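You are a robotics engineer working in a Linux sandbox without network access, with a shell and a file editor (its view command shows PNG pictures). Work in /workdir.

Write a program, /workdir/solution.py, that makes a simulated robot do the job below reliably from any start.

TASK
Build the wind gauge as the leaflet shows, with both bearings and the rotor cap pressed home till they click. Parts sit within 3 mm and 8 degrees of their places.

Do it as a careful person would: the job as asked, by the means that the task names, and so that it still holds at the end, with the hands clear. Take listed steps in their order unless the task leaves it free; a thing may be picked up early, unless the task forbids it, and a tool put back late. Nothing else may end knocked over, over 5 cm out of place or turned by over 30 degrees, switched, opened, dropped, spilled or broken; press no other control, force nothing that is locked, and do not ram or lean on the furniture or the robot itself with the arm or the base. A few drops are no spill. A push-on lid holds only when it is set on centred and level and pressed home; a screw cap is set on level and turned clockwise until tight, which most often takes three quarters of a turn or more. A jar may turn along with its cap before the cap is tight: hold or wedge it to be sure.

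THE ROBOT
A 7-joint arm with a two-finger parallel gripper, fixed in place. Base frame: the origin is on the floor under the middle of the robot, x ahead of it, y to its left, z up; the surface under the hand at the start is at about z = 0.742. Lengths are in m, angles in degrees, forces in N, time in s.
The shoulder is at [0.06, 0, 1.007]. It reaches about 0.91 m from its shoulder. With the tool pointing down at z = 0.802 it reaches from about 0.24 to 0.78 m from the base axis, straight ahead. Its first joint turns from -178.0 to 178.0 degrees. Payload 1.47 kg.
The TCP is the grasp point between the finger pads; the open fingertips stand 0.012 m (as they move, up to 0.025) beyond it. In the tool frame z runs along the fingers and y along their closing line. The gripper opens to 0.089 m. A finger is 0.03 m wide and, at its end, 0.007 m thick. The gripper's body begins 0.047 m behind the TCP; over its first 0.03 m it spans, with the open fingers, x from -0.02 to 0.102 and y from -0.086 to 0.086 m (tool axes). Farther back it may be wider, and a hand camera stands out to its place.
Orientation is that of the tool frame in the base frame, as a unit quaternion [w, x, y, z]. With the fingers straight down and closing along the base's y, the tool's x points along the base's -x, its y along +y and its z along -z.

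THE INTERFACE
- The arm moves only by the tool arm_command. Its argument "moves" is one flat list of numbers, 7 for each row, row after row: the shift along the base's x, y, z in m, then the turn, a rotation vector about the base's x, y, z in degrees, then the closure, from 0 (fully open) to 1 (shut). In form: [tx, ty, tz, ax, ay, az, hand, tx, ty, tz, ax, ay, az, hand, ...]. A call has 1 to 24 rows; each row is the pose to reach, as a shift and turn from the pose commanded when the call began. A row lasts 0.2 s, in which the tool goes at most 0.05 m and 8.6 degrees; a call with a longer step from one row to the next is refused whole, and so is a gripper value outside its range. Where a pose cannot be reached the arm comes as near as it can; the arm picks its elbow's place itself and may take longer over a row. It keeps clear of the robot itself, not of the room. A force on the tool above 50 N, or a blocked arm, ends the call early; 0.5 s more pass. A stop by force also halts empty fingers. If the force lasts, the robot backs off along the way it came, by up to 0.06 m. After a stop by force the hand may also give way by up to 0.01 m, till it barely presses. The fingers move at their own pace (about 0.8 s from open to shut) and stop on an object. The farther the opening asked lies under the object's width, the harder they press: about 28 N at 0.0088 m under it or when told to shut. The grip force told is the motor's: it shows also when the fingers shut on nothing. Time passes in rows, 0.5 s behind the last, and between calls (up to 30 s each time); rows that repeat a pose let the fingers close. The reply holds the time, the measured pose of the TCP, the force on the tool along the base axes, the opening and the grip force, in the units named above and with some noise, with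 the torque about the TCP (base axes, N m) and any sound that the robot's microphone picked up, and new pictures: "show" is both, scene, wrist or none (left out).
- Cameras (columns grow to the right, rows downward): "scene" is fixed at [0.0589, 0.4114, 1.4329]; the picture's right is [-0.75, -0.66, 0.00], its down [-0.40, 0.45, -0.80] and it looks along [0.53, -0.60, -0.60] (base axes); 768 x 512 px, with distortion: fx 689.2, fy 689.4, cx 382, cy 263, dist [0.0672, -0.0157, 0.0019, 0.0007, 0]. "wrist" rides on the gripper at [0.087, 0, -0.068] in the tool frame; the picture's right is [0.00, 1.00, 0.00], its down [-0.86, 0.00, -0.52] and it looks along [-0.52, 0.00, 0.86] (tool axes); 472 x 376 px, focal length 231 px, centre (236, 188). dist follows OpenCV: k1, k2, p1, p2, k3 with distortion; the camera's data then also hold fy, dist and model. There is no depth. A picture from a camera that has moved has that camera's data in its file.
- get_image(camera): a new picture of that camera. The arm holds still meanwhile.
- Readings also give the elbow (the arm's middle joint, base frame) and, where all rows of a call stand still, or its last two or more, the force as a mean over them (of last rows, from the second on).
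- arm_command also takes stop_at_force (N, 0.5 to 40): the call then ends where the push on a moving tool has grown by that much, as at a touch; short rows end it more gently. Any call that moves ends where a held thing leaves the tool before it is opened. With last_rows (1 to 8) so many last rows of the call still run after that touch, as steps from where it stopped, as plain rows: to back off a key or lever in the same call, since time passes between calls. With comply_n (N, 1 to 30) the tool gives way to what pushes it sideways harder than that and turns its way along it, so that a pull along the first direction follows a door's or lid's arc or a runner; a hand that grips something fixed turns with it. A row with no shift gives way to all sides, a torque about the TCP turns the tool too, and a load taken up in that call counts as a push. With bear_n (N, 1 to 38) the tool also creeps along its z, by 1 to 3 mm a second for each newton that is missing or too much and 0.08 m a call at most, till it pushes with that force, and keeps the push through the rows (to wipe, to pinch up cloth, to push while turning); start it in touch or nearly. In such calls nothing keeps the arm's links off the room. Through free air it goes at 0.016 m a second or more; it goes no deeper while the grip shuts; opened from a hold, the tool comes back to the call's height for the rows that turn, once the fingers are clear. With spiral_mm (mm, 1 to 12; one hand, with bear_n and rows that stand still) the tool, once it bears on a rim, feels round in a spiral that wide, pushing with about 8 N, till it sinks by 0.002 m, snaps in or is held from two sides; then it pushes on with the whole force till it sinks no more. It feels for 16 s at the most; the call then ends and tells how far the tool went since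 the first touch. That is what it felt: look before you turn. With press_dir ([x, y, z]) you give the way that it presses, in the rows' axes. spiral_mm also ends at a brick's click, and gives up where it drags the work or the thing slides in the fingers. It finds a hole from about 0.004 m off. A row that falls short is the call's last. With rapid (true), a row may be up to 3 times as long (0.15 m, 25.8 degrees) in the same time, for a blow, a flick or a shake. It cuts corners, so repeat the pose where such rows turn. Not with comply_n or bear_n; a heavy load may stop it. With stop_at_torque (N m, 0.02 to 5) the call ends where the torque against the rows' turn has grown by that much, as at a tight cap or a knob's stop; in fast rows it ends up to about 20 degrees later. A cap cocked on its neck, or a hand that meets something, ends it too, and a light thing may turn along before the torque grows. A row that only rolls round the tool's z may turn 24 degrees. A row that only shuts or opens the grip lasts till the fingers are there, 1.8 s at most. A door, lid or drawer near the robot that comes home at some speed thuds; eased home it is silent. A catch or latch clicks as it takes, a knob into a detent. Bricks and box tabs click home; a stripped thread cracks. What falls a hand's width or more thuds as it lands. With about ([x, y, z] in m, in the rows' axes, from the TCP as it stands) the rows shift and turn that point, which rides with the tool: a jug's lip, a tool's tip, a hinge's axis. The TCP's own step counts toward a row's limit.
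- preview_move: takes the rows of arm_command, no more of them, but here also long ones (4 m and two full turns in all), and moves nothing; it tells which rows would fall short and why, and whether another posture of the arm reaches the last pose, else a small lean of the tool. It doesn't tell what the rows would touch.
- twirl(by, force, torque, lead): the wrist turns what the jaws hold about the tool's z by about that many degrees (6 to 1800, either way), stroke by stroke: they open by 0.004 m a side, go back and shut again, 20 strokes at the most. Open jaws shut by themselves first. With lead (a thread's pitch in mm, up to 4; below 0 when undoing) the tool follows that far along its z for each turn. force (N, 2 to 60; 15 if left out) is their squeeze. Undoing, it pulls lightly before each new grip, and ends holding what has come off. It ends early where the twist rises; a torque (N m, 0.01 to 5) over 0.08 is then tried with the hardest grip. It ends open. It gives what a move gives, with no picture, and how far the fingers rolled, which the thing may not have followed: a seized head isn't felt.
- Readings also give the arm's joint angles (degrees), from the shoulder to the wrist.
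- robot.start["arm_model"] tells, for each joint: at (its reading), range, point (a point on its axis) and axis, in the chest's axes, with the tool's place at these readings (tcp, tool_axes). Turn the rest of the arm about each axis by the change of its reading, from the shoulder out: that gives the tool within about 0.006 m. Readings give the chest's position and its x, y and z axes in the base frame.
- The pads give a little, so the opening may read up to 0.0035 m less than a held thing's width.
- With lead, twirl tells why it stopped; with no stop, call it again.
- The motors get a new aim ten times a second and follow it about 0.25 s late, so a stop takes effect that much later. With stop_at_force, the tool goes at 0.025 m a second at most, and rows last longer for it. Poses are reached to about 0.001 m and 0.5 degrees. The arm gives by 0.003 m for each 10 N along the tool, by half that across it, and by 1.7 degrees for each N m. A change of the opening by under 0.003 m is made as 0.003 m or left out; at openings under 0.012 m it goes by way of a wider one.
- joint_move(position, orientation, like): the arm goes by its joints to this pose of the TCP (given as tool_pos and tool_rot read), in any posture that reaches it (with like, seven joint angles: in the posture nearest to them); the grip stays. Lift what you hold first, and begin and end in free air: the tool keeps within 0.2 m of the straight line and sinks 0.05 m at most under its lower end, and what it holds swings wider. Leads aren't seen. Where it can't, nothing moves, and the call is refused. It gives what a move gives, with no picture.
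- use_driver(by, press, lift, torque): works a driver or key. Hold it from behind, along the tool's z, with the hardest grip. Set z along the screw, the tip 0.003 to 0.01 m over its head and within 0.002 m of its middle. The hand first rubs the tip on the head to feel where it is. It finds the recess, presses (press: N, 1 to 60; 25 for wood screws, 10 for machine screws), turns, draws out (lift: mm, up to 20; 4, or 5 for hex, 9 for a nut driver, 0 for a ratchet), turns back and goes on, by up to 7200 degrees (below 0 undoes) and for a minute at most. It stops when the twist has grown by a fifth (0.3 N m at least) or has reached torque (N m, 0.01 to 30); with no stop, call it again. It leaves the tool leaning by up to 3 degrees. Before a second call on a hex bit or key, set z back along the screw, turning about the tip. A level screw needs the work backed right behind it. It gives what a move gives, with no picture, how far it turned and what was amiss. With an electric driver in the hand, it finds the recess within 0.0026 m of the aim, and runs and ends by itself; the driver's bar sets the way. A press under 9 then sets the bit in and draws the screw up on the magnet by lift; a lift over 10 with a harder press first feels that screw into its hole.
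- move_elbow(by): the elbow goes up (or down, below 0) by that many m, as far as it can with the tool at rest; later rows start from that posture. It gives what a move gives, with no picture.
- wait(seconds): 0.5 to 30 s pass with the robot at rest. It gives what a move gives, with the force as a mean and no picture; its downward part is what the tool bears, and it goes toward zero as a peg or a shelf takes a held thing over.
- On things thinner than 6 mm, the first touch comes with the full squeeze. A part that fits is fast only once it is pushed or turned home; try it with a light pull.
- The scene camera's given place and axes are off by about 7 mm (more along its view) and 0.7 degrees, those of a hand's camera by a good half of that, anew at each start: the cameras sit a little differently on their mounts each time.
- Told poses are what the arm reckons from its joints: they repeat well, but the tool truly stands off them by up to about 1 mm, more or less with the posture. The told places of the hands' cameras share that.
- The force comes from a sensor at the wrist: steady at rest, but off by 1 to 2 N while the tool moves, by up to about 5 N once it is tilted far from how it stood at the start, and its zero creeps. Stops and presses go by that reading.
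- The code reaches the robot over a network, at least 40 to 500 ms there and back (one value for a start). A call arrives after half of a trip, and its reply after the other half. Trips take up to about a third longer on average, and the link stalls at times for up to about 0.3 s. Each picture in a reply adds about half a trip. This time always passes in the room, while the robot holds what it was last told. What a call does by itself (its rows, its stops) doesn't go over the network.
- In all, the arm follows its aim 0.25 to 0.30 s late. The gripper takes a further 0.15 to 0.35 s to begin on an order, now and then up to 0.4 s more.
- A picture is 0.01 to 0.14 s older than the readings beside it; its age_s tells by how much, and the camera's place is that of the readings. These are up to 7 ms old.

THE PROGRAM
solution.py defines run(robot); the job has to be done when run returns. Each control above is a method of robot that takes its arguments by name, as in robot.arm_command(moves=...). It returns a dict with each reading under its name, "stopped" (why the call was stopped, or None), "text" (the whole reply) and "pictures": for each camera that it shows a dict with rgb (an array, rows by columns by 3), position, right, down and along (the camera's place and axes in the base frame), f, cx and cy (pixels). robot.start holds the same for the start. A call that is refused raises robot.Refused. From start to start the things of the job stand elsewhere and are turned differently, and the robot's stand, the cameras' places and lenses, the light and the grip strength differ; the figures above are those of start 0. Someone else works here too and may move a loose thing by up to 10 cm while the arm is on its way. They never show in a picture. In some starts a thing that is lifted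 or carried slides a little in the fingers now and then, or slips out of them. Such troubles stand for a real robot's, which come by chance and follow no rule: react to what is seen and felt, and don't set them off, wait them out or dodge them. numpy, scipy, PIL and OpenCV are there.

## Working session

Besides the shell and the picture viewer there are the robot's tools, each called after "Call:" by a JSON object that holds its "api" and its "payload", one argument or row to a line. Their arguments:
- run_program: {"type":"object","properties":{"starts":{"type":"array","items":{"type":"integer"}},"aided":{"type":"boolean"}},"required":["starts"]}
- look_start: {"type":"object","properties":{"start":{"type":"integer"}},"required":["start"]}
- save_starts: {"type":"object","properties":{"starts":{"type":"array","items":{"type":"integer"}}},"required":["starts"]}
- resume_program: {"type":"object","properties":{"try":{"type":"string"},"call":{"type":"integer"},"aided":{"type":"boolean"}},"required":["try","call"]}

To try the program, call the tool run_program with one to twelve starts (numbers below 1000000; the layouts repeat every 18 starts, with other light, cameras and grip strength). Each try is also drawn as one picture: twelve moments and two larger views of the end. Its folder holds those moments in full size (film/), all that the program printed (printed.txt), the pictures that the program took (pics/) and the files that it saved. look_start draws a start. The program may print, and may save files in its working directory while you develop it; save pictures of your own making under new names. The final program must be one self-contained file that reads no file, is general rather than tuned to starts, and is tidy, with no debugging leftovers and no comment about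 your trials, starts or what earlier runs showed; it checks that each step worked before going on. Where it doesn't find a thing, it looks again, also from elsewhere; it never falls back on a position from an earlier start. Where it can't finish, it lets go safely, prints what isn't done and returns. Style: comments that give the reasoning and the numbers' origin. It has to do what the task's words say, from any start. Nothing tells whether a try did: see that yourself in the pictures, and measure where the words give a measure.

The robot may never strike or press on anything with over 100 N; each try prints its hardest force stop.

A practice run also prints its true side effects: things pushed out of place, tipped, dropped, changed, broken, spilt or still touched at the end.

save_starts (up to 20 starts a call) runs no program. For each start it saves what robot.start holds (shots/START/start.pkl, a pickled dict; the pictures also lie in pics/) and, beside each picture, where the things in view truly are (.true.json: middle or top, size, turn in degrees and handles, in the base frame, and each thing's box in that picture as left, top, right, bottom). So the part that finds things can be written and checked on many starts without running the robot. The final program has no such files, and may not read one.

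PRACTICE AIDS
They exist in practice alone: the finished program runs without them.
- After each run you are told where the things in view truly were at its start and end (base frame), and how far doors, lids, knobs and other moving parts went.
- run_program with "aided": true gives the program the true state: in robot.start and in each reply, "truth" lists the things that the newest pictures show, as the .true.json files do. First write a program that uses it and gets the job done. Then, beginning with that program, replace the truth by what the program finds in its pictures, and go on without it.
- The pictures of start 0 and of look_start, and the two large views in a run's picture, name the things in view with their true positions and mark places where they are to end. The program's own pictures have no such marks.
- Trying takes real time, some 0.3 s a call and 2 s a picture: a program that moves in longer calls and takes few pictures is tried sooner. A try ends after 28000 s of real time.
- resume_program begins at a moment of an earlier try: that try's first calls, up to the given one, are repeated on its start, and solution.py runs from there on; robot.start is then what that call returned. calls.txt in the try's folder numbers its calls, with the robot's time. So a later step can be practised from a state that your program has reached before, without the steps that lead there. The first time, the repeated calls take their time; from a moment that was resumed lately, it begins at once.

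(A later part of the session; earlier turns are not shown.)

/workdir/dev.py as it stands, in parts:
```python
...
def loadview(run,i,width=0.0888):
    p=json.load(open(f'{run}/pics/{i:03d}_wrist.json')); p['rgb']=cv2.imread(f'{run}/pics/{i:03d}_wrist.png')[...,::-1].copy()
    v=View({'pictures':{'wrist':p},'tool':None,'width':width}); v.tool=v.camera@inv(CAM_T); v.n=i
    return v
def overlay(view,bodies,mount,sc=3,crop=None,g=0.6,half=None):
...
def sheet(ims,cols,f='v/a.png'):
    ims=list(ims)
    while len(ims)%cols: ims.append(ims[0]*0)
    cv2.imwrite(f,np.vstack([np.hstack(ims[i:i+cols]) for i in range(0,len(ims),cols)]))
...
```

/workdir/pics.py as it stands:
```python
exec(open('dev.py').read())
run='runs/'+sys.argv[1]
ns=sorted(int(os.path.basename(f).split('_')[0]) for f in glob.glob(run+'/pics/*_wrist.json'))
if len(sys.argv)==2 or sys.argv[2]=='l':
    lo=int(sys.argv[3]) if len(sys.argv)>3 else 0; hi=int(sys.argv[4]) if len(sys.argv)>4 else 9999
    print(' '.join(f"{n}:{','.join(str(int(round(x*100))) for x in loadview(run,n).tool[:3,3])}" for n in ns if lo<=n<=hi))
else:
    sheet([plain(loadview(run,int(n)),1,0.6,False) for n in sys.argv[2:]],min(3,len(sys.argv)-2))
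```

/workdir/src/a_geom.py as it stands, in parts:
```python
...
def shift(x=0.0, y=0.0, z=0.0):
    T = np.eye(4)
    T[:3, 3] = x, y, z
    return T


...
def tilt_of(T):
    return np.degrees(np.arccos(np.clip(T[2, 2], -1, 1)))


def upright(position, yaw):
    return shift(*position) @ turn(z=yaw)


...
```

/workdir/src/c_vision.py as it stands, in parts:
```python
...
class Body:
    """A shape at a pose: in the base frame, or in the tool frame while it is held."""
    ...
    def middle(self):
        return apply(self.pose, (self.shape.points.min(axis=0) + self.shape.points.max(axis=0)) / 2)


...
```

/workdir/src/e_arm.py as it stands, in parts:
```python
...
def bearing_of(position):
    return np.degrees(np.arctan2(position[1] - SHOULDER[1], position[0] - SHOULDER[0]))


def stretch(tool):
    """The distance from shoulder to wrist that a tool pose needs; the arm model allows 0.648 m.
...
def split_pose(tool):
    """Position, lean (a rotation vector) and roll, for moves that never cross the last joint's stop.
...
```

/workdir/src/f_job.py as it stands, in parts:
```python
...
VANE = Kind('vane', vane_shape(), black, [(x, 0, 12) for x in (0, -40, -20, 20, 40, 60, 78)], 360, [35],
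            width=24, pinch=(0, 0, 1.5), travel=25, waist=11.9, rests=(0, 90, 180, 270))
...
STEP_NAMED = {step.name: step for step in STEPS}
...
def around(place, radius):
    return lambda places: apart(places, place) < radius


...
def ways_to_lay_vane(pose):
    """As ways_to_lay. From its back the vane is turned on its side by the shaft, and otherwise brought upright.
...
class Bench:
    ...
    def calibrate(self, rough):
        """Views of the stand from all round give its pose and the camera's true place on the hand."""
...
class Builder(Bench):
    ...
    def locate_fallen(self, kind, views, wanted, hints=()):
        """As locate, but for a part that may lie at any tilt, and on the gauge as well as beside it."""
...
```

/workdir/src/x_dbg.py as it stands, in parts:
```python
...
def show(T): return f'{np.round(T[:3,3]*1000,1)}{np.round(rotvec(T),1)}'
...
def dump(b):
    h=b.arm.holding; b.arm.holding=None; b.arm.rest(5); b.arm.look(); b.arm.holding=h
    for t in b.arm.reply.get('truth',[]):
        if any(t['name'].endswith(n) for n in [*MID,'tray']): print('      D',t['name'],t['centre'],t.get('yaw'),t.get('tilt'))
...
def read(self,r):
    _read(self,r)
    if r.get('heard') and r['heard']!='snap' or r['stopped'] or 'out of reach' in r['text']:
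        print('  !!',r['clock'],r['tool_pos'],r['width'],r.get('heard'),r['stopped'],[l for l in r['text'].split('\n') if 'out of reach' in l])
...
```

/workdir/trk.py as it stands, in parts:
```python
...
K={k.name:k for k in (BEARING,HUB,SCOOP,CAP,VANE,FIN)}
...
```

Call:
{"api": "run_program", "payload": {
  "starts": [360,361,362,363,364,365,366,367,368,369,370,371],
  "aided": false
}}

```text
start 360: the program ran to its end; ended at 938 s after 528 calls; force stops 0; side effects: none; picture: runs/050_start360/film.png
truly, at the start (base frame, m): wind gauge arm middle [0.643, -0.187, 0.786], turned -95.0 degrees; rotor hub middle [0.701, 0.179, 0.78], turned -95.0 degrees; wind scoop middle [0.726, 0.086, 0.765], turned -95.0 degrees; wind scoop middle [0.651, 0.093, 0.765], turned -95.0 degrees; wind scoop middle [0.576, 0.099, 0.765], turned -95.0 degrees; wind vane middle [0.629, -0.489, 0.772], turned -91.0 degrees; tail fin middle [0.554, -0.471, 0.78], turned -91.0 degrees; sealed bearing middle [0.485, -0.449, 0.751], turned -91.0 degrees; sealed bearing middle [0.484, -0.524, 0.751], turned -91.0 degrees; rotor cap middle [0.602, 0.188, 0.752], turned -95.0 degrees
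truly, at the end (base frame, m): wind gauge arm middle [0.643, -0.187, 0.786], turned -95.0 degrees; rotor hub middle [0.653, -0.078, 0.847], turned -94.0 degrees; wind scoop middle [0.657, -0.128, 0.863], turned -94.0 degrees; wind scoop middle [0.608, -0.055, 0.863], turned 145.0 degrees; wind scoop middle [0.695, -0.049, 0.863], turned 26.0 degrees; wind vane middle [0.633, -0.299, 0.839], turned -96.0 degrees; tail fin middle [0.625, -0.37, 0.881], turned -97.0 degrees; sealed bearing middle [0.653, -0.077, 0.834], turned -66.0 degrees; sealed bearing middle [0.633, -0.296, 0.834], turned -97.0 degrees; rotor cap middle [0.653, -0.078, 0.878], turned 179.0 degrees
All parts of the wind gauge are in place.

start 361: the program ran to its end; ended at 1109 s after 523 calls; force stops 0; side effects: none; picture: runs/050_start361/film.png
truly, at the start (base frame, m): wind gauge arm middle [0.649, -0.178, 0.781], turned -98.0 degrees; rotor hub middle [0.723, 0.185, 0.774], turned -98.0 degrees; wind scoop middle [0.743, 0.091, 0.76], turned -98.0 degrees; wind scoop middle [0.669, 0.101, 0.76], turned -98.0 degrees; wind scoop middle [0.595, 0.111, 0.76], turned -98.0 degrees; wind vane middle [0.633, -0.457, 0.767], turned -90.0 degrees; tail fin middle [0.558, -0.439, 0.774], turned -91.0 degrees; sealed bearing middle [0.488, -0.418, 0.746], turned -91.0 degrees; sealed bearing middle [0.487, -0.493, 0.746], turned -91.0 degrees; rotor cap middle [0.624, 0.198, 0.747], turned -98.0 degrees
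truly, at the end (base frame, m): wind gauge arm middle [0.649, -0.178, 0.781], turned -98.0 degrees; rotor hub middle [0.664, -0.069, 0.841], turned -99.0 degrees; wind scoop middle [0.664, -0.12, 0.858], turned -98.0 degrees; wind scoop middle [0.62, -0.044, 0.858], turned 141.0 degrees; wind scoop middle [0.708, -0.044, 0.858], turned 21.0 degrees; wind vane middle [0.634, -0.29, 0.834], turned -97.0 degrees; tail fin middle [0.625, -0.361, 0.875], turned -97.0 degrees; sealed bearing middle [0.635, -0.287, 0.829], turned -98.0 degrees; rotor cap middle [0.664, -0.069, 0.872], turned -169.0 degrees
All parts of the wind gauge are in place.

start 362: the program ran to its end; ended at 973 s after 536 calls; force stops 0; side effects: none; picture: runs/050_start362/film.png
truly, at the start (base frame, m): wind gauge arm middle [0.648, -0.085, 0.795], turned -92.0 degrees; rotor hub middle [0.685, 0.284, 0.788], turned -92.0 degrees; wind scoop middle [0.715, 0.192, 0.774], turned -92.0 degrees; wind scoop middle [0.64, 0.195, 0.774], turned -92.0 degrees; wind scoop middle [0.565, 0.197, 0.774], turned -92.0 degrees; wind vane middle [0.683, -0.423, 0.781], turned -98.0 degrees; tail fin middle [0.611, -0.396, 0.789], turned -98.0 degrees; sealed bearing middle [0.544, -0.367, 0.76], turned -98.0 degrees; sealed bearing middle [0.534, -0.442, 0.76], turned -98.0 degrees; rotor cap middle [0.585, 0.287, 0.761], turned -92.0 degrees; rotor parts tray middle [0.633, 0.216, 0.766], turned -92.0 degrees
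truly, at the end (base frame, m): wind gauge arm middle [0.648, -0.085, 0.795], turned -92.0 degrees; rotor hub middle [0.651, 0.025, 0.855], turned -93.0 degrees; wind scoop middle [0.656, -0.025, 0.872], turned -93.0 degrees; wind scoop middle [0.605, 0.046, 0.872], turned 147.0 degrees; wind scoop middle [0.692, 0.054, 0.872], turned 27.0 degrees; wind vane middle [0.644, -0.198, 0.848], turned -91.0 degrees; tail fin middle [0.642, -0.269, 0.89], turned -91.0 degrees; sealed bearing middle [0.644, -0.195, 0.843], turned -79.0 degrees; rotor cap middle [0.651, 0.025, 0.887], turned -164.0 degrees
All parts of the wind gauge are in place.

start 363: the program ran to its end; ended at 1163 s after 661 calls; force stops 0; side effects: none; picture: runs/050_start363/film.png
truly, at the start (base frame, m): wind gauge arm middle [0.656, -0.17, 0.786], turned -92.0 degrees; rotor hub middle [0.691, 0.199, 0.779], turned -92.0 degrees; wind scoop middle [0.721, 0.107, 0.765], turned -92.0 degrees; wind scoop middle [0.646, 0.109, 0.765], turned -92.0 degrees; wind scoop middle [0.571, 0.111, 0.765], turned -92.0 degrees; wind vane middle [0.681, -0.471, 0.772], turned -96.0 degrees; tail fin middle [0.608, -0.446, 0.78], turned -96.0 degrees; sealed bearing middle [0.541, -0.418, 0.751], turned -96.0 degrees; sealed bearing middle [0.533, -0.493, 0.751], turned -96.0 degrees; rotor cap middle [0.591, 0.202, 0.752], turned -92.0 degrees; rotor parts tray middle [0.639, 0.13, 0.757], turned -92.0 degrees
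truly, at the end (base frame, m): wind gauge arm middle [0.656, -0.17, 0.786], turned -92.0 degrees; rotor hub middle [0.658, -0.06, 0.846], turned -93.0 degrees; wind scoop middle [0.663, -0.111, 0.863], turned -93.0 degrees; wind scoop middle [0.612, -0.04, 0.863], turned 147.0 degrees; wind scoop middle [0.7, -0.031, 0.863], turned 27.0 degrees; wind vane middle [0.652, -0.283, 0.839], turned -95.0 degrees; tail fin middle [0.646, -0.355, 0.88], turned -95.0 degrees; sealed bearing middle [0.652, -0.28, 0.834], turned 18.0 degrees; rotor cap middle [0.658, -0.06, 0.878], turned -119.0 degrees
vane bearing: the part slipped out of the fingers.
cap: the cap is not where it was.
All parts of the wind gauge are in place.

start 364: the program ran to its end; ended at 1041 s after 516 calls; force stops 0; side effects: none; picture: runs/050_start364/film.png
truly, at the start (base frame, m): wind gauge arm middle [0.682, -0.003, 0.79], turned -88.0 degrees; rotor hub middle [0.695, 0.368, 0.784], turned -88.0 degrees; wind scoop middle [0.73, 0.278, 0.769], turned -88.0 degrees; wind scoop middle [0.655, 0.276, 0.769], turned -88.0 degrees; wind scoop middle [0.58, 0.273, 0.769], turned -88.0 degrees; wind vane middle [0.725, -0.288, 0.776], turned -91.0 degrees; tail fin middle [0.651, -0.27, 0.784], turned -91.0 degrees; sealed bearing middle [0.581, -0.248, 0.755], turned -91.0 degrees; sealed bearing middle [0.58, -0.323, 0.755], turned -91.0 degrees; rotor cap middle [0.595, 0.365, 0.756], turned -88.0 degrees; rotor parts tray middle [0.647, 0.296, 0.761], turned -88.0 degrees
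truly, at the end (base frame, m): wind gauge arm middle [0.682, -0.003, 0.79], turned -88.0 degrees; rotor hub middle [0.678, 0.107, 0.851], turned -87.0 degrees; wind scoop middle [0.688, 0.058, 0.867], turned -87.0 degrees; wind scoop middle [0.63, 0.123, 0.867], turned 153.0 degrees; wind scoop middle [0.716, 0.14, 0.867], turned 33.0 degrees; wind vane middle [0.685, -0.115, 0.844], turned -88.0 degrees; tail fin middle [0.688, -0.187, 0.885], turned -88.0 degrees; sealed bearing middle [0.685, -0.113, 0.838], turned -75.0 degrees; rotor cap middle [0.678, 0.107, 0.882], turned -158.0 degrees
All parts of the wind gauge are in place.

start 365: the program ran to its end; ended at 931 s after 543 calls; force stops 0; side effects: none; picture: runs/050_start365/film.png
truly, at the start (base frame, m): wind gauge arm middle [0.709, -0.061, 0.795], turned -87.0 degrees; rotor hub middle [0.714, 0.31, 0.789], turned -87.0 degrees; wind scoop middle [0.751, 0.221, 0.774], turned -87.0 degrees; wind scoop middle [0.676, 0.217, 0.774], turned -87.0 degrees; wind scoop middle [0.601, 0.213, 0.774], turned -87.0 degrees; wind vane middle [0.746, -0.347, 0.781], turned -93.0 degrees; tail fin middle [0.673, -0.326, 0.789], turned -93.0 degrees; sealed bearing middle [0.604, -0.302, 0.76], turned -93.0 degrees; sealed bearing middle [0.6, -0.377, 0.76], turned -93.0 degrees; rotor cap middle [0.614, 0.304, 0.761], turned -87.0 degrees; vane parts tray middle [0.676, -0.346, 0.766], turned -93.0 degrees
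truly, at the end (base frame, m): wind gauge arm middle [0.709, -0.061, 0.795], turned -87.0 degrees; rotor hub middle [0.703, 0.049, 0.856], turned -87.0 degrees; wind scoop middle [0.713, -0.001, 0.872], turned -87.0 degrees; wind scoop middle [0.655, 0.065, 0.872], turned 153.0 degrees; wind scoop middle [0.741, 0.082, 0.872], turned 33.0 degrees; wind vane middle [0.715, -0.174, 0.849], turned -87.0 degrees; tail fin middle [0.718, -0.245, 0.89], turned -87.0 degrees; sealed bearing middle [0.715, -0.171, 0.843], turned -78.0 degrees; rotor cap middle [0.703, 0.049, 0.887], turned -134.0 degrees
cap: the cap is not where it was.
All parts of the wind gauge are in place.

start 366: the program ran to its end; ended at 858 s after 525 calls; force stops 0; side effects: none; picture: runs/050_start366/film.png
truly, at the start (base frame, m): wind gauge arm middle [0.666, -0.008, 0.781], turned -89.0 degrees; rotor hub middle [0.686, 0.362, 0.775], turned -89.0 degrees; wind scoop middle [0.72, 0.272, 0.76], turned -89.0 degrees; wind scoop middle [0.645, 0.271, 0.76], turned -89.0 degrees; wind scoop middle [0.57, 0.27, 0.76], turned -89.0 degrees; wind vane middle [0.703, -0.345, 0.767], turned -97.0 degrees; tail fin middle [0.631, -0.319, 0.775], turned -97.0 degrees; sealed bearing middle [0.564, -0.29, 0.746], turned -97.0 degrees; sealed bearing middle [0.555, -0.364, 0.746], turned -97.0 degrees; rotor cap middle [0.586, 0.361, 0.747], turned -89.0 degrees; rotor parts tray middle [0.637, 0.292, 0.752], turned -89.0 degrees
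truly, at the end (base frame, m): wind gauge arm middle [0.666, -0.008, 0.781], turned -89.0 degrees; rotor hub middle [0.664, 0.102, 0.842], turned -89.0 degrees; wind scoop middle [0.672, 0.052, 0.859], turned -89.0 degrees; wind scoop middle [0.617, 0.12, 0.859], turned 151.0 degrees; wind scoop middle [0.704, 0.134, 0.859], turned 31.0 degrees; wind vane middle [0.667, -0.121, 0.835], turned -89.0 degrees; tail fin middle [0.669, -0.192, 0.876], turned -90.0 degrees; sealed bearing middle [0.667, -0.118, 0.829], turned -78.0 degrees; rotor cap middle [0.664, 0.102, 0.873], turned -159.0 degrees
All parts of the wind gauge are in place.

start 367: the program ran to its end; ended at 1103 s after 616 calls; force stops 0; side effects: none; picture: runs/050_start367/film.png
truly, at the start (base frame, m): wind gauge arm middle [0.653, -0.196, 0.784], turned -93.0 degrees; rotor hub middle [0.697, 0.173, 0.777], turned -93.0 degrees; wind scoop middle [0.725, 0.08, 0.763], turned -93.0 degrees; wind scoop middle [0.65, 0.084, 0.763], turned -93.0 degrees; wind scoop middle [0.575, 0.088, 0.763], turned -93.0 degrees; wind vane middle [0.682, -0.529, 0.77], turned -104.0 degrees; tail fin middle [0.614, -0.494, 0.777], turned -104.0 degrees; sealed bearing middle [0.551, -0.458, 0.749], turned -104.0 degrees; sealed bearing middle [0.532, -0.531, 0.749], turned -104.0 degrees; rotor cap middle [0.597, 0.178, 0.75], turned -93.0 degrees
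truly, at the end (base frame, m): wind gauge arm middle [0.653, -0.196, 0.784], turned -93.0 degrees; rotor hub middle [0.659, -0.086, 0.844], turned -91.0 degrees; wind scoop middle [0.612, -0.066, 0.861], turned 149.0 degrees; wind scoop middle [0.666, -0.136, 0.861], turned -90.0 degrees; wind scoop middle [0.699, -0.055, 0.861], turned 29.0 degrees; wind vane middle [0.647, -0.308, 0.837], turned -93.0 degrees; tail fin middle [0.644, -0.38, 0.878], turned -93.0 degrees; sealed bearing middle [0.648, -0.306, 0.832], turned 7.0 degrees; rotor cap middle [0.659, -0.086, 0.875], turned -179.0 degrees
vane bearing: the part slipped out of the fingers.
All parts of the wind gauge are in place.

start 368: the program ran to its end; ended at 1112 s after 545 calls; force stops 0; side effects: none; picture: runs/050_start368/film.png
truly, at the start (base frame, m): wind gauge arm middle [0.692, 0.028, 0.785], turned -82.0 degrees; rotor hub middle [0.663, 0.398, 0.778], turned -82.0 degrees; wind scoop middle [0.708, 0.312, 0.764], turned -82.0 degrees; wind scoop middle [0.634, 0.302, 0.764], turned -82.0 degrees; wind vane middle [0.775, -0.247, 0.771], turned -84.0 degrees; tail fin middle [0.699, -0.237, 0.778], turned -85.0 degrees; sealed bearing middle [0.628, -0.224, 0.75], turned -85.0 degrees; sealed bearing middle [0.635, -0.299, 0.75], turned -85.0 degrees
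truly, at the end (base frame, m): wind gauge arm middle [0.692, 0.028, 0.785], turned -82.0 degrees; rotor hub middle [0.676, 0.137, 0.845], turned -77.0 degrees; wind scoop middle [0.695, 0.09, 0.862], turned -77.0 degrees; wind scoop middle [0.626, 0.144, 0.862], turned 163.0 degrees; wind scoop middle [0.708, 0.177, 0.862], turned 43.0 degrees; wind vane middle [0.735, -0.235, 0.767], turned -112.0 degrees; tail fin middle [0.693, -0.239, 0.778], turned -85.0 degrees; sealed bearing middle [0.708, -0.081, 0.833], turned 18.0 degrees; rotor cap middle [0.676, 0.137, 0.876], turned -151.0 degrees
vane bearing: the part slipped out of the fingers.
vane: the part slipped out of the fingers.
Stopped: the fingers cannot get at the vane.
Not done: vane, fin.

start 369: the program ran to its end; ended at 2513 s after 1197 calls; force stops 0; side effects: none; picture: runs/050_start369/film.png
truly, at the start (base frame, m): wind gauge arm middle [0.636, -0.283, 0.794], turned -99.0 degrees; rotor hub middle [0.721, 0.078, 0.787], turned -99.0 degrees; wind scoop middle [0.738, -0.017, 0.773], turned -99.0 degrees; wind scoop middle [0.664, -0.005, 0.773], turned -99.0 degrees; wind scoop middle [0.59, 0.007, 0.773], turned -99.0 degrees; wind vane middle [0.618, -0.568, 0.78], turned -101.0 degrees; tail fin middle [0.548, -0.537, 0.788], turned -101.0 degrees; sealed bearing middle [0.484, -0.504, 0.759], turned -101.0 degrees; sealed bearing middle [0.469, -0.577, 0.759], turned -101.0 degrees; rotor cap middle [0.622, 0.094, 0.76], turned -99.0 degrees
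truly, at the end (base frame, m): wind gauge arm middle [0.636, -0.283, 0.794], turned -99.0 degrees; rotor hub middle [0.653, -0.174, 0.854], turned -99.0 degrees; wind scoop middle [0.652, -0.225, 0.871], turned -99.0 degrees; wind scoop middle [0.61, -0.148, 0.871], turned 141.0 degrees; wind scoop middle [0.697, -0.15, 0.871], turned 21.0 degrees; wind vane middle [0.618, -0.395, 0.847], turned -100.0 degrees; tail fin middle [0.606, -0.465, 0.888], turned -100.0 degrees; sealed bearing middle [0.619, -0.392, 0.842], turned -101.0 degrees; rotor cap middle [0.653, -0.174, 0.886], turned 177.0 degrees
rotor bearing: the part slipped out of the fingers.
rotor bearing: no click, so it is taken out again.
Picking up the bearing: the part slipped out of the fingers.
rotor bearing: no click, so it is taken out again.
Picking up the bearing: the part slipped out of the fingers.
All parts of the wind gauge are in place.

start 370: the program ran to its end; ended at 930 s after 546 calls; force stops 0; side effects: none; picture: runs/050_start370/film.png
truly, at the start (base frame, m): wind gauge arm middle [0.658, -0.046, 0.793], turned -98.0 degrees; rotor hub middle [0.733, 0.317, 0.787], turned -98.0 degrees; wind scoop middle [0.753, 0.222, 0.772], turned -98.0 degrees; wind scoop middle [0.679, 0.233, 0.772], turned -98.0 degrees; wind scoop middle [0.604, 0.243, 0.772], turned -98.0 degrees; wind vane middle [0.661, -0.369, 0.779], turned -107.0 degrees; tail fin middle [0.594, -0.331, 0.787], turned -107.0 degrees; sealed bearing middle [0.533, -0.292, 0.758], turned -107.0 degrees; sealed bearing middle [0.512, -0.364, 0.758], turned -107.0 degrees; rotor cap middle [0.634, 0.331, 0.759], turned -98.0 degrees; rotor parts tray middle [0.674, 0.254, 0.764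], turned -98.0 degrees
truly, at the end (base frame, m): wind gauge arm middle [0.658, -0.046, 0.793], turned -98.0 degrees; rotor hub middle [0.673, 0.062, 0.854], turned -97.0 degrees; wind scoop middle [0.675, 0.012, 0.871], turned -96.0 degrees; wind scoop middle [0.628, 0.086, 0.871], turned 143.0 degrees; wind scoop middle [0.716, 0.089, 0.871], turned 23.0 degrees; wind vane middle [0.643, -0.158, 0.847], turned -97.0 degrees; tail fin middle [0.634, -0.229, 0.888], turned -97.0 degrees; sealed bearing middle [0.643, -0.155, 0.841], turned -90.0 degrees; rotor cap middle [0.673, 0.062, 0.885], turned -167.0 degrees
All parts of the wind gauge are in place.

start 371: the program ran to its end; ended at 950 s after 518 calls; force stops 0; side effects: none; picture: runs/050_start371/film.png
truly, at the start (base frame, m): wind gauge arm middle [0.649, -0.116, 0.794], turned -94.0 degrees; rotor hub middle [0.696, 0.252, 0.787], turned -94.0 degrees; wind scoop middle [0.723, 0.159, 0.773], turned -94.0 degrees; wind scoop middle [0.648, 0.164, 0.773], turned -94.0 degrees; wind scoop middle [0.574, 0.168, 0.773], turned -94.0 degrees; wind vane middle [0.67, -0.396, 0.78], turned -90.0 degrees; tail fin middle [0.595, -0.379, 0.787], turned -90.0 degrees; sealed bearing middle [0.525, -0.359, 0.759], turned -90.0 degrees; sealed bearing middle [0.525, -0.434, 0.759], turned -90.0 degrees; rotor cap middle [0.597, 0.258, 0.76], turned -94.0 degrees; rotor parts tray middle [0.642, 0.185, 0.765], turned -94.0 degrees
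truly, at the end (base frame, m): wind gauge arm middle [0.649, -0.116, 0.794], turned -94.0 degrees; rotor hub middle [0.656, -0.006, 0.854], turned -94.0 degrees; wind scoop middle [0.659, -0.057, 0.871], turned -94.0 degrees; wind scoop middle [0.61, 0.016, 0.871], turned 146.0 degrees; wind scoop middle [0.697, 0.022, 0.871], turned 26.0 degrees; wind vane middle [0.642, -0.229, 0.847], turned -94.0 degrees; tail fin middle [0.637, -0.3, 0.888], turned -93.0 degrees; sealed bearing middle [0.642, -0.226, 0.842], turned -89.0 degrees; rotor cap middle [0.656, -0.006, 0.885], turned -165.0 degrees
All parts of the wind gauge are in place.
```

View /workdir/runs/050_start368/film.png

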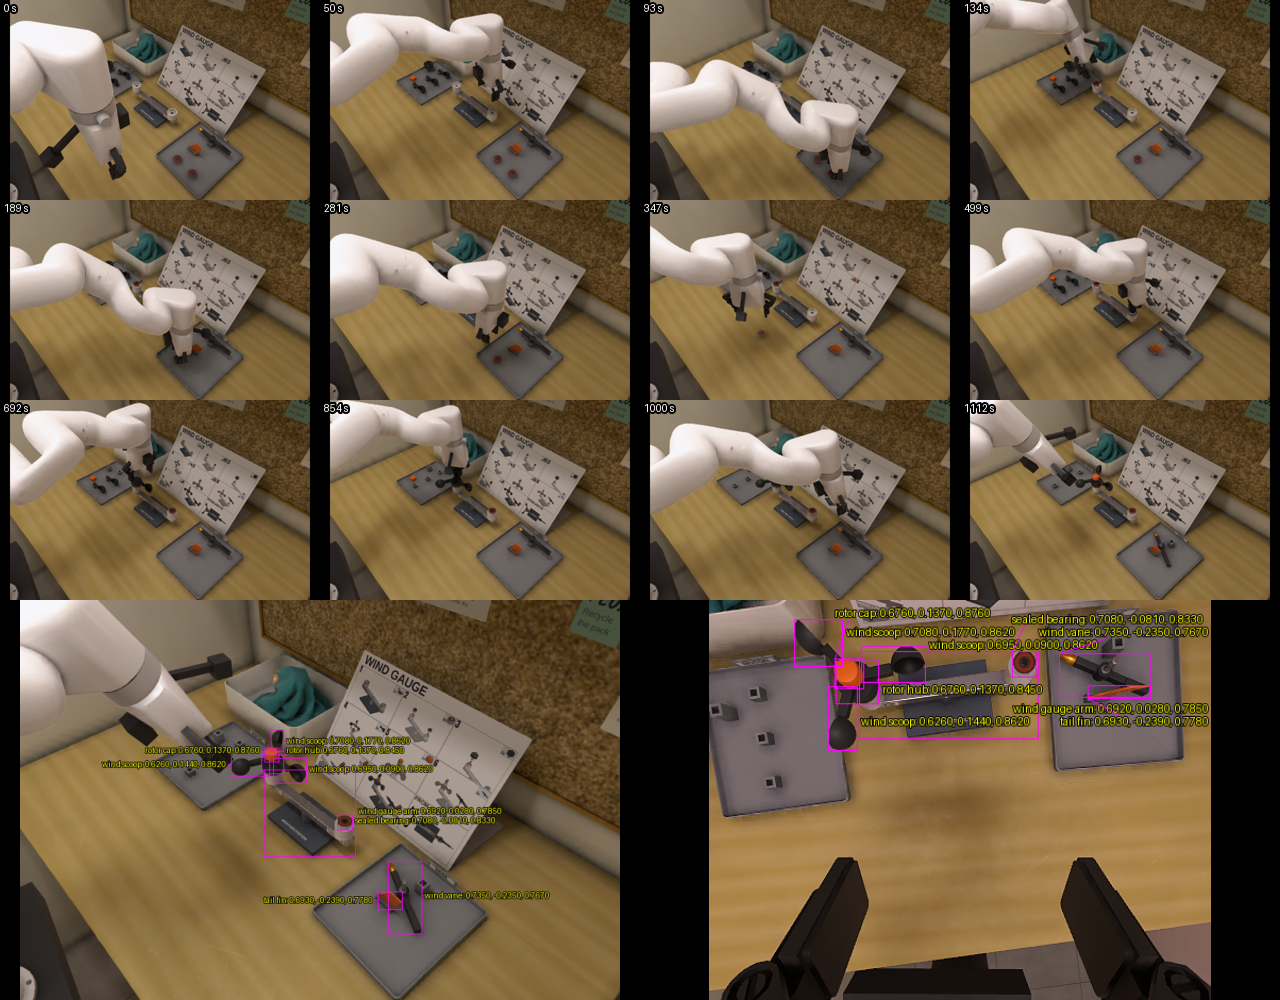

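```bash
cd /workdir; tail -45 runs/050_start368/calls.txt | tr '\n' ';'; echo; python3 pics.py 050_start368 l 480 600; cat dev.py | head -80; cat drop4.py
```

```text
501 974.1 s arm_command;502 975.2 s arm_command;503 977.9 s arm_command;504 1000.5 s arm_command;505 1001.5 s arm_command;506 1003.6 s arm_command;507 1004.6 s arm_command;508 1012.2 s arm_command;509 1013.4 s arm_command;510 1015.5 s arm_command;511 1016.6 s arm_command;512 1019.3 s arm_command;513 1021.6 s arm_command;514 1022.6 s arm_command;515 1024.1 s arm_command;516 1025.1 s arm_command;517 1026.2 s arm_command;518 1028.7 s arm_command;519 1031.0 s arm_command;520 1032.8 s arm_command;521 1034.7 s arm_command;522 1036.9 s arm_command;523 1038.4 s arm_command;524 1040.3 s arm_command;525 1041.3 s arm_command;526 1044.3 s arm_command;527 1045.4 s arm_command;528 1052.9 s arm_command;529 1054.0 s arm_command;530 1055.1 s arm_command;531 1056.3 s arm_command;532 1059.6 s arm_command;533 1060.6 s arm_command;534 1061.7 s arm_command;535 1063.0 s arm_command;536 1066.4 s arm_command;537 1067.4 s arm_command;538 1068.5 s arm_command;539 1069.8 s arm_command;540 1073.0 s arm_command;541 1074.1 s arm_command;542 1075.2 s arm_command;543 1106.4 s arm_command;544 1107.8 s arm_command;545 1111.9 s arm_command;
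489:70,18,96 491:72,17,96 494:46,41,93 496:56,28,93 500:57,38,84 503:57,38,77 514:68,14,92 516:68,14,91 537:66,15,97 540:68,14,97 543:68,14,94 558:74,-16,94 560:68,-32,94 564:78,-24,87 567:78,-24,80 578:70,-8,93 580:71,-10,93 584:69,-27,93 588:69,-26,93 592:72,-19,93 596:72,-17,93
import json,glob,os,pickle,sys
for _f in ('a_geom','b_shapes','c_vision','d_find'):
    if os.path.exists(f'/workdir/src/{_f}.py'): exec(open(f'/workdir/src/{_f}.py').read())
np.set_printoptions(precision=4,suppress=True,linewidth=170)
CAM_T=shift(0.0859,-0.0018,-0.0669); CAM_T[:3,:3]=np.array([[0,1,0],[-0.8557,0,-0.5175],[-0.5175,0,0.8557]]).T
def loadview(run,i,width=0.0888):
    p=json.load(open(f'{run}/pics/{i:03d}_wrist.json')); p['rgb']=cv2.imread(f'{run}/pics/{i:03d}_wrist.png')[...,::-1].copy()
    v=View({'pictures':{'wrist':p},'tool':None,'width':width}); v.tool=v.camera@inv(CAM_T); v.n=i
    return v
def overlay(view,bodies,mount,sc=3,crop=None,g=0.6,half=None):
    im=(255*(view.rgb[...,::-1]/255.)**g).astype(np.uint8)
    im=cv2.resize(im,None,fx=sc,fy=sc,interpolation=cv2.INTER_CUBIC)
    for b in bodies:
        _,_,px,_=visible_edges(b,view,mount,bodies)
        for p in (px+0.5)*sc-0.5: cv2.circle(im,(int(round(p[0])),int(round(p[1]))),1 if sc>=3 else 0,(0,255,0),-1)
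    if crop is not None:
        c=view.pixels(apply(inv(view.camera@mount),crop))
        h=half or 60; c=np.clip(c,h,np.array([472,376])-h).astype(int)
        im=im[int((c[1]-h)*sc):int((c[1]-h)*sc)+int(2*h*sc),int((c[0]-h)*sc):int((c[0]-h)*sc)+int(2*h*sc)].copy()
    cv2.putText(im,str(getattr(view,'n','')),(5,20),0,0.6,(0,255,255),2)
    return im
def sheet(ims,cols,f='v/a.png'):
    ims=list(ims)
    while len(ims)%cols: ims.append(ims[0]*0)
    cv2.imwrite(f,np.vstack([np.hstack(ims[i:i+cols]) for i in range(0,len(ims),cols)]))
def small(x): return shift(*x[:3])@turn(*np.degrees(x[3:]))
def show(T): return f'{np.round(T[:3,3]*1000,2)} {np.round(rotvec(T),2)}'
def loadrun(run):
    """Views of a try that saved log.pkl: list of View with .log, and the mount."""
    L,m=pickle.load(open(f'{run}/log.pkl','rb'))[:2]
    fs=sorted(glob.glob(f'{run}/pics/*_wrist.json'),key=lambda f:int(os.path.basename(f).split('_')[0]))[1:]
    vs=[]
    for l,f in zip(L,fs):
        n=int(os.path.basename(f).split('_')[0])
        p=json.load(open(f)); p['rgb']=cv2.imread(f[:-4]+'png')[...,::-1].copy()
        v=View({'pictures':{'wrist':p},'tool':l['tool'],'width':l['width']}); v.n=n; v.log=l
        assert np.linalg.norm(v.camera[:3,3]-l['cam'])<1e-3,(f,l['tag'])
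        vs.append(v)
    return vs,m
def plain(v,sc=1,g=0.8,rot=True):
    im=(255*(v.rgb[...,::-1]/255.)**g).astype(np.uint8)
    if rot: im=im[::-1,::-1]
    im=cv2.resize(im,None,fx=sc,fy=sc,interpolation=cv2.INTER_CUBIC)
    cv2.putText(im,str(v.n),(5,20),0,0.6,(0,255,255),2); return im

_line=Builder.line_up; DROPPED=set()
def line(self,step):
    if step.kind is VANE and step.name not in DROPPED:
        DROPPED.add(step.name); arm=self.arm
        rng=np.random.default_rng(int(arm.reply['clock']*10))
        goal,axis=self.seated(step,self.held.pose)
        goal=shift(*-0.04*(self.built['stand'].pose[:3,1]+ahead_of(goal)))@goal
        h=self.safe_height()+0.03; self.rise(h)
        a,c=split_pose(arm.aim),split_pose(within_reach(at_height(goal,h),MOST_STRETCH))
        p=join_pose(a+(c-a)*min(rng.uniform(0.0,1.3),1))
        arm.travel(within_reach(p@turn(x=rng.choice([0,-8,8]))))
        arm.grip(0.05); arm.rest(5); arm.grip(0)
        raise Trouble('SIMULATED DROP')
    return _line(self,step)
Builder.line_up=line
STEPS[:]=[STEPS[1],STEPS[7],STEPS[8]]
def build(self):
    self.find_stand()
    for step in STEPS:
        print('==',step.name,self.arm.reply['clock']); self.do(step); self.done.append(step)
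Builder.build=build
```

```bash
cd /workdir && cat trk.py; cat src/x_dbg.py
```

```text
exec(open('dev.py').read()); exec(open('src/e_arm.py').read()); exec(open('src/f_job.py').read())
np.set_printoptions(suppress=True,linewidth=200,legacy='1.25')
MID=dict(bearing=[0,0,.007],hub=[0,0,-.0125],scoop=[.036,.0075,.005],cap=[0,0,.008],vane=[.0025,0,-.0036],fin=[.01,0,.023],arm=[0,0,.046])
K={k.name:k for k in (BEARING,HUB,SCOOP,CAP,VANE,FIN)}
def ref(kind,part,v,m):
    holder=Body(Shape().box(-25,25,25,-60,{'hub':-17}.get(kind.name,-1.5)),v.tool@part.pose)
    fit([(part,(1,1,0.1,0.5,0.5,1 if kind.period else 0))],[v],m,[holder] if kind.period else [],reaches=(3,2,2,1.5))
def track(kind,part,v,m):
    res=[]
    pitch=0.7 if kind in (SCOOP,FIN) else 2
    for dz in (0,2,4,6):
        for yaw in ((0,-6,6) if kind is HUB else (0,)):
            t=Body(part.shape,shift(z=dz*MM)@part.pose@turn(z=yaw),True)
            fit([(t,(0.1,0.5,2,0.5,pitch,4 if kind is HUB else 1 if kind.period else 0))],[v],m,reaches=(3,3,2,2,1.5,1.5))
            res.append((support(t,[v],m),t))
    sc=[round(s,2) for s,_ in res]
    part.pose=max(res,key=lambda r:r[0]-0.01*np.linalg.norm(r[1].middle()-part.middle())/MM)[1].pose
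    return sc
if __name__=='__main__':
  for d in sorted(glob.glob(f'runs/{sys.argv[1]}')):
    vs,m=loadrun(d); print(d)
    for v in vs:
        l=v.log
        if 'kind' not in l or (len(sys.argv)>2 and l['kind'] not in sys.argv[2:]): continue
        kind=K[l['kind']]
        if l['what']=='grip':
            part=Body(kind.shape,l['held'].copy(),True); ref(kind,part,v,m); p0=Body(kind.shape,part.pose.copy(),True); sc=[round(support(part,[v],m),2)]; cnt=0
            print(f'{v.n:4d}',l['kind'],((part.middle()-Body(kind.shape,l['held']).middle())*1000).round(1),end=' ')
        else: sc=track(kind,part,v,m); cnt+=1
        ts=[t for t in l['truth'] if t['name'].endswith(l['kind'])]
        c=apply(v.tool@part.pose,MID[kind.name]); t=min(ts,key=lambda t:np.linalg.norm(c-t['centre']))
        if cnt==0: print('err',((c-t['centre'])*1000).round(1),sc,end=' | ')
        if cnt==3: print(((part.middle()-p0.middle())*1000).round(1),rotvec(part.pose@inv(p0.pose)).round(1),max(sc),'err',((c-t['centre'])*1000).round(1),'tilt',t['tilt'],round(tilt_of(v.tool@part.pose),1),'yaw',round(wrap(yaw_of(v.tool@part.pose)-t['yaw'],kind.period or .01),1))


import pickle
np.set_printoptions(suppress=True,linewidth=200,legacy='1.25')
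def show(T): return f'{np.round(T[:3,3]*1000,1)}{np.round(rotvec(T),1)}'
MID=dict(bearing=[0,0,.007],hub=[0,0,-.0125],scoop=[.036,.0075,.005],cap=[0,0,.008],vane=[.0025,0,-.0036],fin=[.01,0,.023],arm=[0,0,.046])
def things(a,name): return [t for t in a.reply.get('truth',[]) if t['name'].endswith(name)]
def truth(a,name,pose):
    c=apply(pose,MID[name]); ts=things(a,name)
    if ts:
        t=min(ts,key=lambda t:np.linalg.norm(c-t['centre'])); print('  T tilt',t['tilt'],'err',((c-t['centre'])*1000).round(1),round(wrap(yaw_of(pose)-t['yaw'],dict(hub=120,cap=.01,bearing=.01).get(name,360)),1))
    else: print()
def inhand(b,kind,part,view,tag):
    LOG[-1].update(kind=kind.name,held=part.pose.copy(),what=tag)
    truth(b.arm,kind.name,b.arm.tool@part.pose)
def dump(b):
    h=b.arm.holding; b.arm.holding=None; b.arm.rest(5); b.arm.look(); b.arm.holding=h
    for t in b.arm.reply.get('truth',[]):
        if any(t['name'].endswith(n) for n in [*MID,'tray']): print('      D',t['name'],t['centre'],t.get('yaw'),t.get('tilt'))
LOG=[]; B=[]
_look=Arm.look
def look(self):
    import sys
    v=_look(self); f=sys._getframe(1); v.n=len(LOG); names=[]
    while f and len(names)<5: names.append(f.f_code.co_name); f=f.f_back
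    LOG.append(dict(tag='<'.join(n for n in names if n[0]!='<'),width=self.width,tool=self.tool,clock=self.reply['clock'],truth=self.reply.get('truth'),q=self.reply['joint angles'],cam=v.camera[:3,3].copy(),built={k:x.pose.copy() for k,x in B[0].built.items()}))
    return v
Arm.look=look
_read=Arm._read
def read(self,r):
    _read(self,r)
    if r.get('heard') and r['heard']!='snap' or r['stopped'] or 'out of reach' in r['text']:
        print('  !!',r['clock'],r['tool_pos'],r['width'],r.get('heard'),r['stopped'],[l for l in r['text'].split('\n') if 'out of reach' in l])
Arm._read=read
_init=Builder.__init__
def init(self,robot): B.append(self); _init(self,robot)
Builder.__init__=init
_run=run
def run(robot):
    try: _run(robot)
    except Exception:
        import traceback; print('CRASH',traceback.format_exc())
    print('DONE',B[0].arm.reply['clock'])
    pickle.dump((LOG,B[0].mount),open('log.pkl','wb'))
    print('.\n'*3+' '*3000+'.')
```

```bash
cd /workdir && cat fk.py; python3 pics.py 050_start368 l 0 60
```

```text
exec(open('trk.py').read().split("if __name__")[0])
def fake(logrun,upto=None):
    L,m=pickle.load(open(f'runs/{logrun}/log.pkl','rb'))[:2]
    b=Builder.__new__(Builder); b.mount=m; b.places={k:[] for k in K.values()}
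    built=L[-1]['built']; b.built={}
    for n,p in built.items():
        if n in (upto or ()): continue
        b.built[n]=Body(STAND.shape if n=='stand' else STEP_NAMED[n].kind.shape,p.copy())
    b.table=built['stand'][2,3]
    return b
0:37,-27,109 5:59,24,106 7:63,-8,106 10:50,-37,106 13:67,3,99 17:68,12,92 22:63,12,92 27:71,-5,92 32:70,-4,92 37:66,-5,92 41:66,9,96 44:61,-19,93 46:53,-34,93 51:63,-30,84 55:63,-30,77
```

```bash
cd /workdir && cat > off.py <<'E'
exec(open('fk.py').read())
def offline(run,ns,rough):
    b=Builder.__new__(Builder); b.mount=np.eye(4); b.built={}; b.places={k:[] for k in K.values()}
    vs=iter([loadview('runs/'+run,n) for n in ns])
    b.look_at=lambda *a,**k: next(vs)
    print('calibrated',b.calibrate(rough))
    return b
def add(b,*names):
    for n in names:
        s=STEP_NAMED[n]; b.built[n]=Body(s.kind.shape,b.built[s.parent].pose@s.seat)
E
cat > t368.py <<'E'
exec(open('off.py').read())
b=offline('050_start368',(13,17,22,27,32,37,41),upright([0.692,0.028,0.785-0.046],-82))
add(b,'rotor bearing','vane bearing','hub','first scoop','second scoop','third scoop','cap')
vs=[loadview('runs/050_start368',n) for n in (584,588,592,596)]
f=b.locate_fallen(VANE,vs,around(np.array([0.735,-0.235,0]),0.1))
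for s,p in f[:3]: print(s,show(p.pose),tilt_of(p.pose),p.middle())
part=f[0][1]
pickle.dump((b.mount,{k:v.pose for k,v in b.built.items()},part.pose),open('t368.pkl','wb'))
for poor,w,g,e in ways_to_lay_vane(part.pose):
    print(poor,w,round(180-tilt_of(g)),round(split_pose(g)[5]-bearing_of(g[:3,3])),[round(stretch(g@shift(z=-k)),3) for k in (0,0.07)])
sheet([overlay(v,[part],b.mount,3,crop=part.middle(),half=100) for v in vs],2)
E
python3 t368.py
```

```text
mount [-0.12 -2.09  2.89] [ 0.39 -0.01  0.01] stand [692.53  28.12 738.74] [  0.    -0.   -81.62] [0.9  0.83 0.96 0.83 0.84 0.71 0.74]Traceback (most recent call last):
  File "/workdir/t368.py", line 2, in <module>
    b=offline('050_start368',(13,17,22,27,32,37,41),upright([0.692,0.028,0.785-0.046],-82))
  File "<string>", line 6, in offline
  File "<string>", line 331, in calibrate
NameError: name 'truth' is not defined
```

View /workdir/v/a.png

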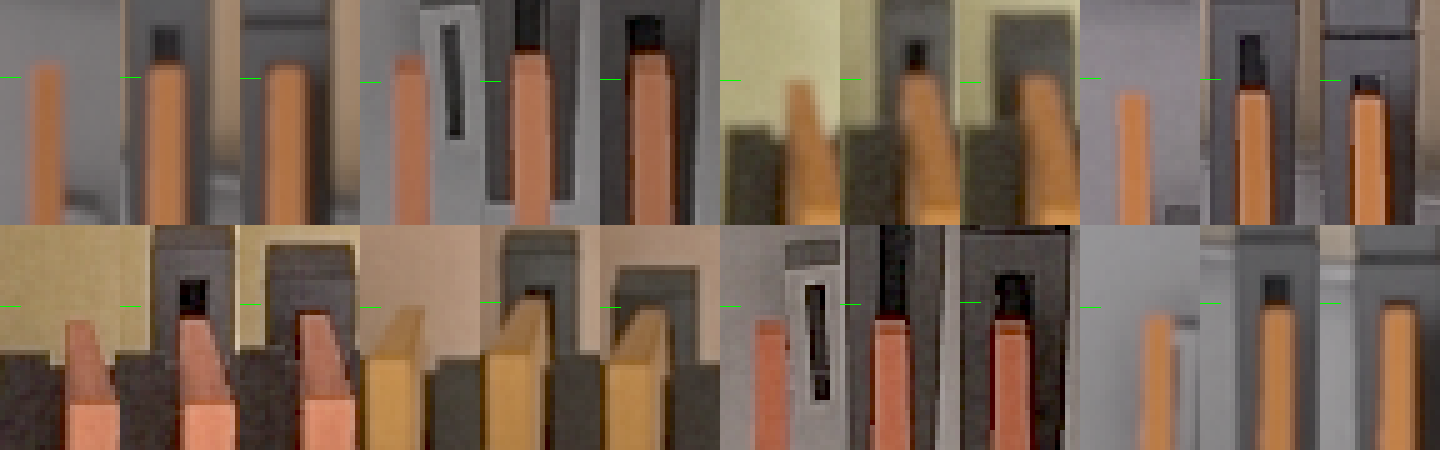

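```bash
cd /workdir && sed -i 's/^def offline/def truth(*a): pass\ndef offline/; s/b.mount=np.eye(4); b.built/b.arm=None; b.mount=np.eye(4); b.built/' off.py && python3 t368.py
```

```text
mount [-0.12 -2.09  2.89] [ 0.39 -0.01  0.01] stand [692.53  28.12 738.74] [  0.    -0.   -81.62] [0.9  0.83 0.96 0.83 0.84 0.71 0.74]
calibrated True
  fallen [0.65, 0.29, 0.24, 0.23]0.6483984461102668 [ 736.52 -232.85  763.34] [-99.82 148.49  -1.59] 178.52607178993077 [ 0.7302 -0.2481  0.7673]
0.2949682248307636 [ 698.94 -156.32  760.29] [178.6    8.    -1.36] 178.49949625790546 [ 0.7154 -0.1547  0.7641]
0.2415814198164635 [ 836.41 -241.71  757.47] [-68.8  -78.45  70.35] 95.17235333861488 [ 0.8386 -0.2249  0.7582]
0 0.0094 29 -3 [0.783, 0.822]
0 0.0094 31 177 [0.506, 0.469]
```

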